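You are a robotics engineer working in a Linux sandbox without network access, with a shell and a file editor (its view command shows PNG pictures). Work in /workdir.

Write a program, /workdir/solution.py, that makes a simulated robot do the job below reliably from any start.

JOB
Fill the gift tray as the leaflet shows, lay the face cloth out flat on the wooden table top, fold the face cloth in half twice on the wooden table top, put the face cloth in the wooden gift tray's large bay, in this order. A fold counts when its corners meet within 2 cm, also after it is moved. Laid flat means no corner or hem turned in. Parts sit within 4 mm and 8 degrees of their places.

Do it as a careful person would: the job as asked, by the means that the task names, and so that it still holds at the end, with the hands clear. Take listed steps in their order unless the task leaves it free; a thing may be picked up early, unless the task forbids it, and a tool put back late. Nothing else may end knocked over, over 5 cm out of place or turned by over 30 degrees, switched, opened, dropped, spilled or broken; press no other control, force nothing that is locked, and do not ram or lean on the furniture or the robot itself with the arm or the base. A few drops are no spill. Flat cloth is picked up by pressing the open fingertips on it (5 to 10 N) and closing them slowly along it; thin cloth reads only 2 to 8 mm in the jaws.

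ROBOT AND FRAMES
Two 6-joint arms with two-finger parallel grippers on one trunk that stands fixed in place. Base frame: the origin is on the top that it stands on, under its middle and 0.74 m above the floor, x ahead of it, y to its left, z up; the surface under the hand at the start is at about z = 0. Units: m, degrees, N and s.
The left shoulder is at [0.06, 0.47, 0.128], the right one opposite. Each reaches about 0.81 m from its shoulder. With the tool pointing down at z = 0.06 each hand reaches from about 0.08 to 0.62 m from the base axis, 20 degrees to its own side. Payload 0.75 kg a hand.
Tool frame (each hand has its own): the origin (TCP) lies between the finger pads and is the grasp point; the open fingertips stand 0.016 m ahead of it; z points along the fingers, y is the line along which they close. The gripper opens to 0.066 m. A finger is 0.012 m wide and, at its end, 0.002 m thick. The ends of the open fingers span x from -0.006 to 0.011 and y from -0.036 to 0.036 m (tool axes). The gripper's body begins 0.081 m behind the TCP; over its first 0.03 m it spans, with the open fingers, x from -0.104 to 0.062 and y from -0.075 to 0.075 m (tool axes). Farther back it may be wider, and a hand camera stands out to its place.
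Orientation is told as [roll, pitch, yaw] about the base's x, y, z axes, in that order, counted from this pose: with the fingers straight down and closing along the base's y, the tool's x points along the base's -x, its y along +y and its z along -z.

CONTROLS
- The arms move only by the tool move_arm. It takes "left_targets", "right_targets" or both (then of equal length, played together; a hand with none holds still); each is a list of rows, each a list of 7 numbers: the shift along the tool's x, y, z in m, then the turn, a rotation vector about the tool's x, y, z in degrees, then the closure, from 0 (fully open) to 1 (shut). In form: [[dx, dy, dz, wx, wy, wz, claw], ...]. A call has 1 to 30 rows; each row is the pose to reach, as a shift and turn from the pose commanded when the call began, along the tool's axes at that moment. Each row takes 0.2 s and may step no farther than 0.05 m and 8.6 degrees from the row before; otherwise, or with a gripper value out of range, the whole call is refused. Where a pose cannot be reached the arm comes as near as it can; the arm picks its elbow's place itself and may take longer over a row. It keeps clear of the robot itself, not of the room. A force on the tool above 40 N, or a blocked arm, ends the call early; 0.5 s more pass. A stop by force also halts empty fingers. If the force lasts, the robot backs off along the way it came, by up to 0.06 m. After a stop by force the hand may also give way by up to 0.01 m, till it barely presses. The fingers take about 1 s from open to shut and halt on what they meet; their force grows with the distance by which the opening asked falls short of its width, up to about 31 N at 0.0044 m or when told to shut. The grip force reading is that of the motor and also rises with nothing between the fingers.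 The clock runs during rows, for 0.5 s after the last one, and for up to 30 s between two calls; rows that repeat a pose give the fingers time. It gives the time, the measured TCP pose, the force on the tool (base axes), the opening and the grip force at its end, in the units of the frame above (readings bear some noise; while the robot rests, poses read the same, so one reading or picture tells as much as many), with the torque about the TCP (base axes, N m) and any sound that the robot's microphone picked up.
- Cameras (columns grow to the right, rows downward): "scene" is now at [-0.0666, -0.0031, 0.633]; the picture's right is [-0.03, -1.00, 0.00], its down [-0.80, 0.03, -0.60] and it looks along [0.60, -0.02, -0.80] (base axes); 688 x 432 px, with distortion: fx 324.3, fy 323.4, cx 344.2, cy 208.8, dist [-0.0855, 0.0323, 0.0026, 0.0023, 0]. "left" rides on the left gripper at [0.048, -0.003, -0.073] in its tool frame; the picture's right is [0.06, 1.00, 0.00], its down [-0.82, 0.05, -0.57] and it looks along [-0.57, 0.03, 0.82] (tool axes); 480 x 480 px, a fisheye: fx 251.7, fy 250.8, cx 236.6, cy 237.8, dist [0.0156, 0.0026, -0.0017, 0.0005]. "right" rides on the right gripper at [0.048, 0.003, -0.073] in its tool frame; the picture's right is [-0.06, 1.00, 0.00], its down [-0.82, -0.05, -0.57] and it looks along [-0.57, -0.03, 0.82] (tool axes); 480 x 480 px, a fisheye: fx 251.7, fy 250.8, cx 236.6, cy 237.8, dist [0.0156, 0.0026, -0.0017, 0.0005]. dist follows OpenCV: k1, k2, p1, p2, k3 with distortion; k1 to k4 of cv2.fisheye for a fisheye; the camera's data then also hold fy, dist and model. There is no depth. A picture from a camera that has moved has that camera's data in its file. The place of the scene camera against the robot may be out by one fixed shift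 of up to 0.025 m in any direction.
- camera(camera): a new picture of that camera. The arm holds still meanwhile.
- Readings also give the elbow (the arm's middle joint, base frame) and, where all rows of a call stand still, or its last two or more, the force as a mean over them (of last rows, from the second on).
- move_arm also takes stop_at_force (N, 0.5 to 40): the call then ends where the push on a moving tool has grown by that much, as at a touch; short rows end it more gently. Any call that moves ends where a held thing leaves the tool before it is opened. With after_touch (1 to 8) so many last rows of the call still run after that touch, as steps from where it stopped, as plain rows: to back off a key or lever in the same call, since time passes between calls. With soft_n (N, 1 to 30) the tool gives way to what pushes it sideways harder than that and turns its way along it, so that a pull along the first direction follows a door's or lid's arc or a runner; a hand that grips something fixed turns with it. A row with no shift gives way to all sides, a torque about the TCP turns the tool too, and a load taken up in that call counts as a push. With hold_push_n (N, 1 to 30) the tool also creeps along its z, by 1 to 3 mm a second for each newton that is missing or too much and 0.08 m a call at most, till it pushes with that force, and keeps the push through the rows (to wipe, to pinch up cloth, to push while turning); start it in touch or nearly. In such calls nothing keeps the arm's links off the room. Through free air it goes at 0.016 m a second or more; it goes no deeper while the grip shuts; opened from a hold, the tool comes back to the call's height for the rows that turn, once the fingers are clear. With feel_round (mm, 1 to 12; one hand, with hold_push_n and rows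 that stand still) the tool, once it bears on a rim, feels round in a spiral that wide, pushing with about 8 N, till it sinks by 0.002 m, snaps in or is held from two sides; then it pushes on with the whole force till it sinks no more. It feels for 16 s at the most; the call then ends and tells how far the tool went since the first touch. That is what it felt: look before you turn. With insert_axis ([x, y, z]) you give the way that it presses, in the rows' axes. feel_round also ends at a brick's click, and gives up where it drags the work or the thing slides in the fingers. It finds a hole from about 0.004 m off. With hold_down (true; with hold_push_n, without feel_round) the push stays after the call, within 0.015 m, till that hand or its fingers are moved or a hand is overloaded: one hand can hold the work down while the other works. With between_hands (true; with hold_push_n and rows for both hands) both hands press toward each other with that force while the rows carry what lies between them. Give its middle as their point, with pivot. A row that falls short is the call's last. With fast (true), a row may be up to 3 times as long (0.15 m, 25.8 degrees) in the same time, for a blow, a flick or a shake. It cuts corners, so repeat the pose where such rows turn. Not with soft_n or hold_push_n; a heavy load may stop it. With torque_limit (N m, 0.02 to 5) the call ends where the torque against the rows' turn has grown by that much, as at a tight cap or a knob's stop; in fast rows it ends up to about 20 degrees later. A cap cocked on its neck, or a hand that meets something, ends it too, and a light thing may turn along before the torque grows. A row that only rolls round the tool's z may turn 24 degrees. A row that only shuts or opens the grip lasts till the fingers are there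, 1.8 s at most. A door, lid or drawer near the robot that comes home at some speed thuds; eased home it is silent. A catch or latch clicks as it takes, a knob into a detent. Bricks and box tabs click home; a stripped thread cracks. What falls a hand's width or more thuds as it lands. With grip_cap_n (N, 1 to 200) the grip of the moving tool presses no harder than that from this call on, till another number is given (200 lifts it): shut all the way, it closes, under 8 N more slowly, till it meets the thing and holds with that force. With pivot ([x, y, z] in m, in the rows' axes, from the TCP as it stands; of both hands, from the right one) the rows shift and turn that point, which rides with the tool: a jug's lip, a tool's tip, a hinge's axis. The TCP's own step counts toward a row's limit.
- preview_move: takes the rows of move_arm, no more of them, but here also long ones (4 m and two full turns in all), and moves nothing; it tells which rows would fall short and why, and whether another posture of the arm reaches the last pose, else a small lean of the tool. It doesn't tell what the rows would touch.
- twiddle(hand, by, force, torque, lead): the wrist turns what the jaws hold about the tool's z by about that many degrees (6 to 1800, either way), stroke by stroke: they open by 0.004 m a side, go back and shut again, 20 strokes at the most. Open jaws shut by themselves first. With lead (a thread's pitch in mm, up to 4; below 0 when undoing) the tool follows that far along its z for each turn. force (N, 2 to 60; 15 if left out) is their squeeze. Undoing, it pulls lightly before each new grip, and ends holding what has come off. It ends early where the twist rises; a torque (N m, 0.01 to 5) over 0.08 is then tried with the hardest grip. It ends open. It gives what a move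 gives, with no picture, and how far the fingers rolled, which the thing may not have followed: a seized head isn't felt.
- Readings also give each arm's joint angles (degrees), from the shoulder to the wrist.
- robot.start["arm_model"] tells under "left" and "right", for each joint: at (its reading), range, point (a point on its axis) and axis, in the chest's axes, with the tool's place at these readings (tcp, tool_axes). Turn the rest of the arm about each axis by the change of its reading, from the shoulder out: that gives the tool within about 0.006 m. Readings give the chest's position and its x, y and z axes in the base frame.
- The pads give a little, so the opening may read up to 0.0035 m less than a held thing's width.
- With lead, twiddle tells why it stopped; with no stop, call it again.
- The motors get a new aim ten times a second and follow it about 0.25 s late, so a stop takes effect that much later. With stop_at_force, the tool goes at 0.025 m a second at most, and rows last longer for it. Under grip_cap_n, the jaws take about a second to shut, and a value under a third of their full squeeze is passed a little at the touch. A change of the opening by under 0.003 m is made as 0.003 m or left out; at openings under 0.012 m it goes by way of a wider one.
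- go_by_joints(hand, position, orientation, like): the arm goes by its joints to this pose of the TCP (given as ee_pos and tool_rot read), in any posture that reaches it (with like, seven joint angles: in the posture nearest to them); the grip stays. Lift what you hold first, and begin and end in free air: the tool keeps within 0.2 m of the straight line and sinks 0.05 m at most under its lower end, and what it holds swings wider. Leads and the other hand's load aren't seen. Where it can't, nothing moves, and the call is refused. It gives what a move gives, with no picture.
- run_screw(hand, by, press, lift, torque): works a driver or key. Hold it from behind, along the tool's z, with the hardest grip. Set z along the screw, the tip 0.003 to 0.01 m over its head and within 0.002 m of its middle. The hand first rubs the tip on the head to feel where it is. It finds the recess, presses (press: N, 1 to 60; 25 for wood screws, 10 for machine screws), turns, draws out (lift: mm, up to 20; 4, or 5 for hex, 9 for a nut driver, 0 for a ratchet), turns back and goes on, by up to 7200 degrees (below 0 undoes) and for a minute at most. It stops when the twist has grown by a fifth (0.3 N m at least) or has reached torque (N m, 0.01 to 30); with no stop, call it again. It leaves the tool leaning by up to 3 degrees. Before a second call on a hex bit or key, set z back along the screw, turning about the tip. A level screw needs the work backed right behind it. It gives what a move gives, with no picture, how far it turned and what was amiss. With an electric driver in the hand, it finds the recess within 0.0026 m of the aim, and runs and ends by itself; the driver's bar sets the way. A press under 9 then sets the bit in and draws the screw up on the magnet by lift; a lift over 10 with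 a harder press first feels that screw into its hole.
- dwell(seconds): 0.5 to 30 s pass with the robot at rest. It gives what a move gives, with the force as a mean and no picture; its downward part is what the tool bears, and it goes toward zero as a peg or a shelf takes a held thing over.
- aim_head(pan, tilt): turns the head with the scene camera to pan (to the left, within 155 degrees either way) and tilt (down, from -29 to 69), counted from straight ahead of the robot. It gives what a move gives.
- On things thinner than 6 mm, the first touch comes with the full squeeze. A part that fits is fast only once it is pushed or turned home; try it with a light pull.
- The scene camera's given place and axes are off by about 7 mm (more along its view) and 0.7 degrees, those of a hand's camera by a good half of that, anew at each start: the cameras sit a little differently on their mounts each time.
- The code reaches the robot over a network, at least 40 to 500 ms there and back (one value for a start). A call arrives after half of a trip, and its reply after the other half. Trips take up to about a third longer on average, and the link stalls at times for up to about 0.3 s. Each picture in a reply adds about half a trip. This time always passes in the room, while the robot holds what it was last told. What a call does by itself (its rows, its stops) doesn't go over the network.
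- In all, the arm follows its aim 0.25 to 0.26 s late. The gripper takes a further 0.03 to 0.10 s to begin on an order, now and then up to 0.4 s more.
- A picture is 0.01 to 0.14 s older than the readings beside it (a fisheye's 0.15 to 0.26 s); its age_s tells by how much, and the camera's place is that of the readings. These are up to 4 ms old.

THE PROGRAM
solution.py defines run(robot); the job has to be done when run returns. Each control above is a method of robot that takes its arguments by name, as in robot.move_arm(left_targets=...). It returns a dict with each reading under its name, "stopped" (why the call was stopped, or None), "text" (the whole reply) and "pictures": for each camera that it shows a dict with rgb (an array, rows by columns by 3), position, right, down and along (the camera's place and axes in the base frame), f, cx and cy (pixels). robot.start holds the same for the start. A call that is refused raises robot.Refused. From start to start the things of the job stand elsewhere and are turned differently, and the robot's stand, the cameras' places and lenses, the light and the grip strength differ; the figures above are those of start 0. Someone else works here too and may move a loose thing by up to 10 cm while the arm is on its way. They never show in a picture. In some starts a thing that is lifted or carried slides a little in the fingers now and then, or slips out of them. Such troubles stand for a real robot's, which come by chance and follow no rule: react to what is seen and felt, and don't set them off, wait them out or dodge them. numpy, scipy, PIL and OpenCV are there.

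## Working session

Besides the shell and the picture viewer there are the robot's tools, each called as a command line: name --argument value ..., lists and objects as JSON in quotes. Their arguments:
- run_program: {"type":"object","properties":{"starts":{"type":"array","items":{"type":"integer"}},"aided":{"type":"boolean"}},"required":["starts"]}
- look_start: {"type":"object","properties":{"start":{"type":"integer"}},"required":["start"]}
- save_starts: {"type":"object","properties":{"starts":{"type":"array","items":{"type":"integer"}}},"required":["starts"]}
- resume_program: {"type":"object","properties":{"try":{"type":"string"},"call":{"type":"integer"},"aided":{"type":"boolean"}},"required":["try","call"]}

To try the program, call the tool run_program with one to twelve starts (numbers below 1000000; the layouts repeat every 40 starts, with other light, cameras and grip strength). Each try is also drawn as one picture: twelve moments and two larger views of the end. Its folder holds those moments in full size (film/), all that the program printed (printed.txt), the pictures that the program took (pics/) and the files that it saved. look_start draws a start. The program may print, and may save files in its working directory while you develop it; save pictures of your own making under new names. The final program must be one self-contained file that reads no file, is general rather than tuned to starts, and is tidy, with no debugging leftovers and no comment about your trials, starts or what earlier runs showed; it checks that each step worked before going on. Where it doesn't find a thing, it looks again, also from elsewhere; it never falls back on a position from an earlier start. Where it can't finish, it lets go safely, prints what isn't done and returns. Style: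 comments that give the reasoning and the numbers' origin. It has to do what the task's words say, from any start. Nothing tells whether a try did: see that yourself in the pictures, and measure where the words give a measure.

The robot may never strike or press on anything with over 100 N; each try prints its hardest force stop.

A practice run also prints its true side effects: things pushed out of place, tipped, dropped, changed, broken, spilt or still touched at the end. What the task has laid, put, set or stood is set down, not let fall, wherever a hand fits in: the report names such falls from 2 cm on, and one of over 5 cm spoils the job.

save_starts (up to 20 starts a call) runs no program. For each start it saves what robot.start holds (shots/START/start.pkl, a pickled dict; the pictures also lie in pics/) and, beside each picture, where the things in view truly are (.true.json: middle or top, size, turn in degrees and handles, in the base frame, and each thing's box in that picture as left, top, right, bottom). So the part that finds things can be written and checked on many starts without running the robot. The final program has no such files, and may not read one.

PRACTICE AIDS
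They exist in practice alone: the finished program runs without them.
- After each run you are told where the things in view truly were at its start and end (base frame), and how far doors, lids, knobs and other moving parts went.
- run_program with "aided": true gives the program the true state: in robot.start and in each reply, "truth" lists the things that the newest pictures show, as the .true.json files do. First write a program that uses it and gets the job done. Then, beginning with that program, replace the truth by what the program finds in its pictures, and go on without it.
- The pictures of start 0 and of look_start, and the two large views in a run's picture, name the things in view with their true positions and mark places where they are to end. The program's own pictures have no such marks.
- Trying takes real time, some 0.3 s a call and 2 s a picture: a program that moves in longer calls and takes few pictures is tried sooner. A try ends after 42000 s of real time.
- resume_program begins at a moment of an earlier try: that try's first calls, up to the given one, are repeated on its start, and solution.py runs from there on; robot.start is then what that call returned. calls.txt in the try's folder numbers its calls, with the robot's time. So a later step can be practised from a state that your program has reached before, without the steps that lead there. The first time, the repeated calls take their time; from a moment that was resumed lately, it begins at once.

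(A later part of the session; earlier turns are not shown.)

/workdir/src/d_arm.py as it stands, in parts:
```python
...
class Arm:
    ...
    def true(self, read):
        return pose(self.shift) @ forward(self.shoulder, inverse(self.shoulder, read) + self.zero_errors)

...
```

```bash
cd /workdir && python3 -c "
import json,glob
for k in range(40):
    tr={t['name']:t for t in json.load(open(glob.glob('shots/%d/pics/*scene.true.json'%k)[0]))['things']}
    print(k,'%.2f'%(tr['wooden table top']['top'][1]+.67),'%.2f'%max(tr[n]['centre'][1] for n in ('slatted soap dish','blossom bath soap','hand balm tin')),end=' | ')
"
```

```text
0 0.79 0.54 | 1 0.79 0.54 | 2 0.69 0.55 | 3 0.79 0.57 | 4 0.79 0.54 | 5 0.79 0.54 | 6 0.79 0.57 | 7 0.79 0.54 | 8 0.74 0.48 | 9 0.79 0.54 | 10 0.79 0.54 | 11 0.79 0.54 | 12 0.79 0.54 | 13 0.79 0.54 | 14 0.79 0.54 | 15 0.79 0.54 | 16 0.79 0.54 | 17 0.79 0.54 | 18 0.79 0.58 | 19 0.79 0.54 | 20 0.79 0.67 | 21 0.74 0.48 | 22 0.79 0.54 | 23 0.79 0.54 | 24 0.79 0.54 | 25 0.74 0.48 | 26 0.69 0.56 | 27 0.79 0.54 | 28 0.79 0.54 | 29 0.79 0.54 | 30 0.79 0.54 | 31 0.79 0.54 | 32 0.79 0.54 | 33 0.69 0.43 | 34 0.79 0.54 | 35 0.79 0.54 | 36 0.79 0.54 | 37 0.79 0.54 | 38 0.79 0.54 | 39 0.79 0.54 | 
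```

run_program --starts '[1,6,33,5,8,30,32,9]' --aided true

```text
start 1: the program ran to its end; ended at 484 s after 325 calls; force stops 0; side effects: none; picture: runs/069_start1/film.png
truly, at the start (base frame, m): wooden gift tray middle [0.316, 0.44, 0.018], turned -90.0 degrees; slatted soap dish middle [0.486, 0.535, 0.024], turned -90.0 degrees; blossom bath soap middle [0.5, 0.456, 0.021], turned 0.0 degrees; hand balm tin middle [0.52, 0.246, 0.017], turned -67.0 degrees; face cloth middle [0.419, -0.371, 0.007], its own corners [[0.399, -0.419, 0.008], [0.55, -0.534, 0.024], [0.338, -0.333, 0.008], [0.325, -0.194, 0.003]], 62% lying open; wooden table top top [0.346, 0.12, 0.0], turned -90.0 degrees; wooden gift tray's large bay top [0.316, 0.487, 0.006], turned -90.0 degrees; gift board middle [0.486, 0.45, 0.004], turned -90.0 degrees; bath gift leaflet middle [0.636, 0.55, 0.133], turned -90.0 degrees
truly, at the end (base frame, m): wooden gift tray middle [0.317, 0.438, 0.018], turned -90.0 degrees; slatted soap dish middle [0.351, 0.339, 0.022], turned -90.0 degrees; blossom bath soap middle [0.35, 0.34, 0.045], turned 90.0 degrees; hand balm tin middle [0.26, 0.338, 0.023], turned -27.0 degrees; face cloth middle [0.419, -0.371, 0.007], its own corners [[0.399, -0.419, 0.008], [0.55, -0.534, 0.024], [0.338, -0.333, 0.008], [0.325, -0.194, 0.003]], 62% lying open; wooden table top top [0.346, 0.12, 0.0], turned -90.0 degrees; wooden gift tray's large bay top [0.317, 0.485, 0.006], turned -90.0 degrees; microwave door middle [0.346, -0.804, 0.311], turned to 0.0 degrees (shut 0.0, open 100.0); gift board middle [0.486, 0.45, 0.004], turned -90.0 degrees; bath gift leaflet middle [0.636, 0.55, 0.133], turned -90.0 degrees; top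 left sink unit drawer middle [0.375, -0.891, 0.047], slid to 0.0 (shut 0.0, open 0.475)
truly, parts that move: microwave door turns from 0 (shut) to 100 (open) degrees: 0 at the start, 0 to 0 on the way, 0 at the end; top left sink unit drawer slides from 0 (shut) to 475 (open) mm: 0 at the start, 0 to 0 on the way, 0 at the end

start 6: the program ran to its end; ended at 826 s after 438 calls; force stops 0; side effects: none; picture: runs/069_start6/film.png
truly, at the start (base frame, m): wooden gift tray middle [0.316, 0.44, 0.018], turned -90.0 degrees; slatted soap dish middle [0.474, 0.566, 0.02], turned -170.0 degrees; blossom bath soap middle [0.486, 0.445, 0.021], turned -90.0 degrees; hand balm tin middle [0.499, 0.38, 0.025], turned 95.0 degrees; face cloth middle [0.404, -0.35, 0.007], its own corners [[0.391, -0.401, 0.008], [0.554, -0.497, 0.024], [0.32, -0.323, 0.008], [0.289, -0.185, 0.003]], 61% lying open; wooden table top top [0.346, 0.12, 0.0], turned -90.0 degrees; wooden gift tray's large bay top [0.316, 0.487, 0.006], turned -90.0 degrees; gift board middle [0.486, 0.45, 0.004], turned -90.0 degrees; bath gift leaflet middle [0.636, 0.55, 0.133], turned -90.0 degrees
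truly, at the end (base frame, m): wooden gift tray middle [0.316, 0.44, 0.018], turned -90.0 degrees; slatted soap dish middle [0.352, 0.341, 0.022], turned -90.0 degrees; blossom bath soap middle [0.351, 0.342, 0.045], turned -90.0 degrees; hand balm tin middle [0.378, 0.359, 0.075], turned 99.0 degrees; face cloth middle [0.404, -0.35, 0.007], its own corners [[0.391, -0.401, 0.008], [0.554, -0.497, 0.024], [0.32, -0.323, 0.008], [0.289, -0.185, 0.003]], 61% lying open; wooden table top top [0.346, 0.12, 0.0], turned -90.0 degrees; wooden gift tray's large bay top [0.316, 0.487, 0.006], turned -90.0 degrees; microwave door middle [0.346, -0.804, 0.311], turned to 0.0 degrees (shut 0.0, open 100.0); gift board middle [0.486, 0.45, 0.004], turned -90.0 degrees; bath gift leaflet middle [0.636, 0.55, 0.133], turned -90.0 degrees; top left sink unit drawer middle [0.375, -0.891, 0.047], slid to 0.0 (shut 0.0, open 0.475)
truly, parts that move: microwave door turns from 0 (shut) to 100 (open) degrees: 0 at the start, 0 to 0 on the way, 0 at the end; top left sink unit drawer slides from 0 (shut) to 475 (open) mm: 0 at the start, 0 to 0 on the way, 0 at the end
Trying again, since the tin was not found
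Trying again, since the tin was not found
Trying again, since the tin was not found
Trying again, since the tin was not found
Trying again, since the tin was not found
Trying again, since the tin was not found
Trying again, since the tin was not found
Trying again, since the tin was not found
Trying again, since the tin was not found
Trying again, since the tin was not found

start 33: the program ran to its end; ended at 858 s after 466 calls; force stops 0; side effects: none; picture: runs/069_start33/film.png
truly, at the start (base frame, m): wooden gift tray middle [0.316, 0.34, 0.018], turned -90.0 degrees; slatted soap dish middle [0.486, 0.435, 0.024], turned -90.0 degrees; blossom bath soap middle [0.476, 0.332, 0.021], turned 104.0 degrees; hand balm tin middle [0.468, 0.232, 0.025], turned -146.0 degrees; face cloth middle [0.409, -0.477, 0.007], its own corners [[0.414, -0.529, 0.008], [0.6, -0.563, 0.024], [0.32, -0.48, 0.008], [0.244, -0.362, 0.003]], 62% lying open; wooden table top top [0.346, 0.02, 0.0], turned -90.0 degrees; wooden gift tray's large bay top [0.316, 0.387, 0.006], turned -90.0 degrees; gift board middle [0.486, 0.35, 0.004], turned -90.0 degrees
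truly, at the end (base frame, m): wooden gift tray middle [0.319, 0.341, 0.018], turned -90.0 degrees; slatted soap dish middle [0.356, 0.242, 0.022], turned -90.0 degrees; blossom bath soap middle [0.355, 0.241, 0.045], turned 91.0 degrees; hand balm tin middle [0.262, 0.242, 0.023], turned 106.0 degrees; face cloth middle [0.409, -0.477, 0.007], its own corners [[0.414, -0.529, 0.008], [0.6, -0.563, 0.024], [0.32, -0.48, 0.008], [0.244, -0.362, 0.003]], 62% lying open; wooden table top top [0.346, 0.02, 0.0], turned -90.0 degrees; wooden gift tray's large bay top [0.319, 0.388, 0.006], turned -90.0 degrees; bath gift leaflet middle [0.636, 0.45, 0.133], turned -90.0 degrees; gift board middle [0.486, 0.35, 0.004], turned -90.0 degrees; microwave door middle [0.346, -0.904, 0.311], turned to 0.0 degrees (shut 0.0, open 100.0)
truly, parts that move: microwave door turns from 0 (shut) to 100 (open) degrees: 0 at the start, 0 to 0 on the way, 0 at the end
Trying again, since the tin could not be turned

start 5: the program ran to its end; ended at 888 s after 418 calls; force stops 0; side effects: none; picture: runs/069_start5/film.png
truly, at the start (base frame, m): wooden gift tray middle [0.316, 0.44, 0.018], turned -90.0 degrees; slatted soap dish middle [0.486, 0.535, 0.024], turned -90.0 degrees; blossom bath soap middle [0.486, 0.445, 0.021], turned -90.0 degrees; hand balm tin middle [0.468, 0.321, 0.025], turned -104.0 degrees; face cloth middle [0.432, -0.371, 0.007], its own corners [[0.433, -0.423, 0.008], [0.616, -0.472, 0.024], [0.344, -0.367, 0.008], [0.277, -0.244, 0.003]], 62% lying open; wooden table top top [0.346, 0.12, 0.0], turned -90.0 degrees; wooden gift tray's large bay top [0.316, 0.487, 0.006], turned -90.0 degrees; gift board middle [0.486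, 0.45, 0.004], turned -90.0 degrees; microwave door middle [0.346, -0.804, 0.311], turned to 0.0 degrees (shut 0.0, open 100.0); bath gift leaflet middle [0.648, 0.547, 0.133], turned -89.0 degrees; top left sink unit drawer middle [0.375, -0.891, 0.047], slid to 0.0 (shut 0.0, open 0.475)
truly, at the end (base frame, m): wooden gift tray middle [0.316, 0.44, 0.018], turned -90.0 degrees; slatted soap dish middle [0.352, 0.34, 0.022], turned -90.0 degrees; blossom bath soap middle [0.35, 0.34, 0.045], turned 90.0 degrees; hand balm tin middle [0.319, 0.334, 0.075], turned -93.0 degrees; face cloth middle [0.432, -0.371, 0.007], its own corners [[0.433, -0.423, 0.008], [0.616, -0.472, 0.024], [0.344, -0.367, 0.008], [0.277, -0.244, 0.003]], 62% lying open; wooden table top top [0.346, 0.12, 0.0], turned -90.0 degrees; wooden gift tray's large bay top [0.316, 0.487, 0.006], turned -90.0 degrees; microwave door middle [0.346, -0.804, 0.311], turned to 0.0 degrees (shut 0.0, open 100.0); gift board middle [0.486, 0.45, 0.004], turned -90.0 degrees; bath gift leaflet middle [0.648, 0.547, 0.133], turned -89.0 degrees; top left sink unit drawer middle [0.375, -0.891, 0.047], slid to 0.0 (shut 0.0, open 0.475)
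truly, parts that move: microwave door turns from 0 (shut) to 100 (open) degrees: 0 at the start, 0 to 0 on the way, 0 at the end; top left sink unit drawer slides from 0 (shut) to 475 (open) mm: 0 at the start, 0 to 0 on the way, 0 at the end
Trying again, since the tin was not found
Trying again, since the tin was not found
Trying again, since the tin was not found
Trying again, since the tin was not found
Trying again, since the tin was not found
Trying again, since the tin was not found
Trying again, since the tin was not found
Trying again, since the tin was not found
Trying again, since the tin was not found
Trying again, since the tin was not found
Trying again, since the tin was not found
Trying again, since the tin was not found

start 8: the program ran to its end; ended at 931 s after 423 calls; force stops 0; side effects: none; picture: runs/069_start8/film.png
truly, at the start (base frame, m): wooden gift tray middle [0.316, 0.39, 0.018], turned -90.0 degrees; slatted soap dish middle [0.486, 0.485, 0.024], turned -90.0 degrees; blossom bath soap middle [0.486, 0.395, 0.021], turned -90.0 degrees; hand balm tin middle [0.469, 0.248, 0.021], turned 28.0 degrees; face cloth middle [0.39, -0.416, 0.007], its own corners [[0.381, -0.468, 0.008], [0.551, -0.55, 0.024], [0.304, -0.395, 0.008], [0.262, -0.261, 0.003]], 62% lying open; wooden table top top [0.346, 0.07, 0.0], turned -90.0 degrees; wooden gift tray's large bay top [0.316, 0.437, 0.006], turned -90.0 degrees; gift board middle [0.486, 0.4, 0.004], turned -90.0 degrees; bath gift leaflet middle [0.636, 0.5, 0.133], turned -90.0 degrees
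truly, at the end (base frame, m): wooden gift tray middle [0.323, 0.393, 0.018], turned -88.0 degrees; slatted soap dish middle [0.361, 0.294, 0.022], turned -89.0 degrees; blossom bath soap middle [0.361, 0.292, 0.045], turned 91.0 degrees; hand balm tin middle [0.251, 0.272, 0.033], turned 119.0 degrees; face cloth middle [0.39, -0.416, 0.007], its own corners [[0.381, -0.468, 0.008], [0.551, -0.55, 0.024], [0.304, -0.395, 0.008], [0.262, -0.261, 0.003]], 62% lying open; wooden table top top [0.346, 0.07, 0.0], turned -90.0 degrees; wooden gift tray's large bay top [0.322, 0.44, 0.006], turned -88.0 degrees; microwave door middle [0.346, -0.854, 0.311], turned to 0.0 degrees (shut 0.0, open 100.0); gift board middle [0.486, 0.4, 0.004], turned -90.0 degrees; bath gift leaflet middle [0.636, 0.5, 0.133], turned -90.0 degrees
truly, parts that move: microwave door turns from 0 (shut) to 100 (open) degrees: 0 at the start, 0 to 0 on the way, 0 at the end; microwave turntable turns from 0 (shut) to 90 (open) degrees: 0 at the start, 0 to 0 on the way, 0 at the end

start 30: the program ran to its end; ended at 904 s after 432 calls; force stops 0; side effects: none; picture: runs/069_start30/film.png
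truly, at the start (base frame, m): wooden gift tray middle [0.316, 0.44, 0.018], turned -90.0 degrees; slatted soap dish middle [0.486, 0.535, 0.024], turned -90.0 degrees; blossom bath soap middle [0.486, 0.445, 0.021], turned -90.0 degrees; hand balm tin middle [0.478, 0.381, 0.025], turned 85.0 degrees; face cloth middle [0.398, -0.354, 0.007], its own corners [[0.372, -0.4, 0.008], [0.506, -0.533, 0.024], [0.323, -0.306, 0.008], [0.328, -0.166, 0.003]], 62% lying open; wooden table top top [0.346, 0.12, 0.0], turned -90.0 degrees; wooden gift tray's large bay top [0.316, 0.487, 0.006], turned -90.0 degrees; gift board middle [0.486, 0.45, 0.004], turned -90.0 degrees
truly, at the end (base frame, m): wooden gift tray middle [0.313, 0.441, 0.018], turned -90.0 degrees; slatted soap dish middle [0.348, 0.341, 0.022], turned -90.0 degrees; blossom bath soap middle [0.346, 0.34, 0.045], turned -90.0 degrees; hand balm tin middle [0.344, 0.337, 0.075], turned 89.0 degrees; face cloth middle [0.398, -0.354, 0.007], its own corners [[0.372, -0.4, 0.008], [0.506, -0.533, 0.024], [0.323, -0.306, 0.008], [0.328, -0.166, 0.003]], 62% lying open; wooden table top top [0.346, 0.12, 0.0], turned -90.0 degrees; wooden gift tray's large bay top [0.313, 0.488, 0.006], turned -90.0 degrees; microwave door middle [0.346, -0.804, 0.311], turned to 0.0 degrees (shut 0.0, open 100.0); gift board middle [0.486, 0.45, 0.004], turned -90.0 degrees; bath gift leaflet middle [0.643, 0.546, 0.133], turned -91.0 degrees; top left sink unit drawer middle [0.375, -0.891, 0.047], slid to 0.0 (shut 0.0, open 0.475)
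truly, parts that move: microwave door turns from 0 (shut) to 100 (open) degrees: 0 at the start, 0 to 0 on the way, 0 at the end; top left sink unit drawer slides from 0 (shut) to 475 (open) mm: 0 at the start, 0 to 0 on the way, 0 at the end
Trying again, since the tin was not found
Trying again, since the tin was not found
Trying again, since the tin was not found
Trying again, since the tin was not found
Trying again, since the tin was not found
Trying again, since the tin was not found
Trying again, since the tin was not found
Trying again, since the tin was not found
Trying again, since the tin was not found
Trying again, since the tin was not found
Trying again, since the tin was not found

start 32: the program ran to its end; ended at 559 s after 330 calls; force stops 0; side effects: none; picture: runs/069_start32/film.png
truly, at the start (base frame, m): wooden gift tray middle [0.316, 0.44, 0.018], turned -90.0 degrees; slatted soap dish middle [0.486, 0.535, 0.024], turned -90.0 degrees; blossom bath soap middle [0.486, 0.445, 0.021], turned -90.0 degrees; hand balm tin middle [0.37, 0.216, 0.017], turned -141.0 degrees; face cloth middle [0.407, -0.337, 0.007], its own corners [[0.389, -0.385, 0.008], [0.541, -0.497, 0.024], [0.326, -0.3, 0.008], [0.309, -0.161, 0.003]], 62% lying open; wooden table top top [0.346, 0.12, 0.0], turned -90.0 degrees; wooden gift tray's large bay top [0.316, 0.487, 0.006], turned -90.0 degrees; gift board middle [0.486, 0.45, 0.004], turned -90.0 degrees
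truly, at the end (base frame, m): wooden gift tray middle [0.315, 0.441, 0.018], turned -90.0 degrees; slatted soap dish middle [0.349, 0.341, 0.022], turned -90.0 degrees; blossom bath soap middle [0.349, 0.343, 0.045], turned -90.0 degrees; hand balm tin middle [0.259, 0.341, 0.023], turned 168.0 degrees; face cloth middle [0.407, -0.337, 0.007], its own corners [[0.389, -0.385, 0.008], [0.541, -0.497, 0.024], [0.326, -0.3, 0.008], [0.309, -0.161, 0.003]], 62% lying open; wooden table top top [0.346, 0.12, 0.0], turned -90.0 degrees; wooden gift tray's large bay top [0.315, 0.488, 0.006], turned -90.0 degrees; microwave door middle [0.346, -0.804, 0.311], turned to 0.0 degrees (shut 0.0, open 100.0); gift board middle [0.486, 0.45, 0.004], turned -90.0 degrees; microwave turntable middle [0.512, -0.812, 0.219], turned to 0.0 degrees (shut 0.0, open 90.0); bath gift leaflet middle [0.636, 0.55, 0.133], turned -90.0 degrees
truly, parts that move: microwave door turns from 0 (shut) to 100 (open) degrees: 0 at the start, 0 to 0 on the way, 0 at the end; top left sink unit drawer slides from 0 (shut) to 475 (open) mm: 0 at the start, 0 to 0 on the way, 0 at the end; microwave turntable turns from 0 (shut) to 90 (open) degrees: 0 at the start, 0 to 0 on the way, 0 at the end

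start 9: the program ran to its end; ended at 498 s after 334 calls; force stops 0; side effects: none; picture: runs/069_start9/film.png
truly, at the start (base frame, m): wooden gift tray middle [0.316, 0.44, 0.018], turned -90.0 degrees; slatted soap dish middle [0.486, 0.535, 0.024], turned -90.0 degrees; blossom bath soap middle [0.486, 0.445, 0.021], turned -90.0 degrees; hand balm tin middle [0.465, 0.379, 0.025], turned 169.0 degrees; face cloth middle [0.375, -0.344, 0.007], its own corners [[0.348, -0.389, 0.008], [0.478, -0.527, 0.024], [0.301, -0.294, 0.008], [0.31, -0.154, 0.003]], 62% lying open; wooden table top top [0.346, 0.12, 0.0], turned -90.0 degrees; wooden gift tray's large bay top [0.316, 0.487, 0.006], turned -90.0 degrees; gift board middle [0.486, 0.45, 0.004], turned -90.0 degrees; bath gift leaflet middle [0.636, 0.55, 0.133], turned -90.0 degrees
truly, at the end (base frame, m): wooden gift tray middle [0.314, 0.44, 0.018], turned -90.0 degrees; slatted soap dish middle [0.348, 0.339, 0.022], turned -90.0 degrees; blossom bath soap middle [0.347, 0.34, 0.045], turned -91.0 degrees; hand balm tin middle [0.257, 0.341, 0.023], turned 96.0 degrees; face cloth middle [0.375, -0.344, 0.007], its own corners [[0.348, -0.389, 0.008], [0.478, -0.527, 0.024], [0.301, -0.294, 0.008], [0.31, -0.154, 0.003]], 62% lying open; wooden table top top [0.346, 0.12, 0.0], turned -90.0 degrees; wooden gift tray's large bay top [0.314, 0.487, 0.006], turned -90.0 degrees; microwave door middle [0.346, -0.804, 0.311], turned to 0.0 degrees (shut 0.0, open 100.0); gift board middle [0.486, 0.45, 0.004], turned -90.0 degrees; bath gift leaflet middle [0.636, 0.55, 0.133], turned -90.0 degrees; top left sink unit drawer middle [0.375, -0.891, 0.047], slid to 0.0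 (shut 0.0, open 0.475)
truly, parts that move: microwave door turns from 0 (shut) to 100 (open) degrees: 0 at the start, 0 to 0 on the way, 0 at the end; top left sink unit drawer slides from 0 (shut) to 475 (open) mm: 0 at the start, 0 to 0 on the way, 0 at the end
```

```bash
cd /workdir && wc -l src/*.py && ls runs | tail -20
```

```text
   160 src/a_geom.py
   344 src/b_fit.py
    98 src/c_things.py
   277 src/d_arm.py
   108 src/dbgtools.py
   152 src/dev0.py
   122 src/e_cal.py
    14 src/exp.py
   411 src/f_parts.py
   144 src/g_outline.py
   352 src/h_cloth.py
    27 src/i_run.py
  2054 src/prog.py
  4263 total
067_start33
067_start4
067_start5
067_start6
067_start8
067_start9
068_start1
068_start13
068_start31
068_start33
068_start4
068_start6
069_start1
069_start30
069_start32
069_start33
069_start5
069_start6
069_start8
069_start9
```

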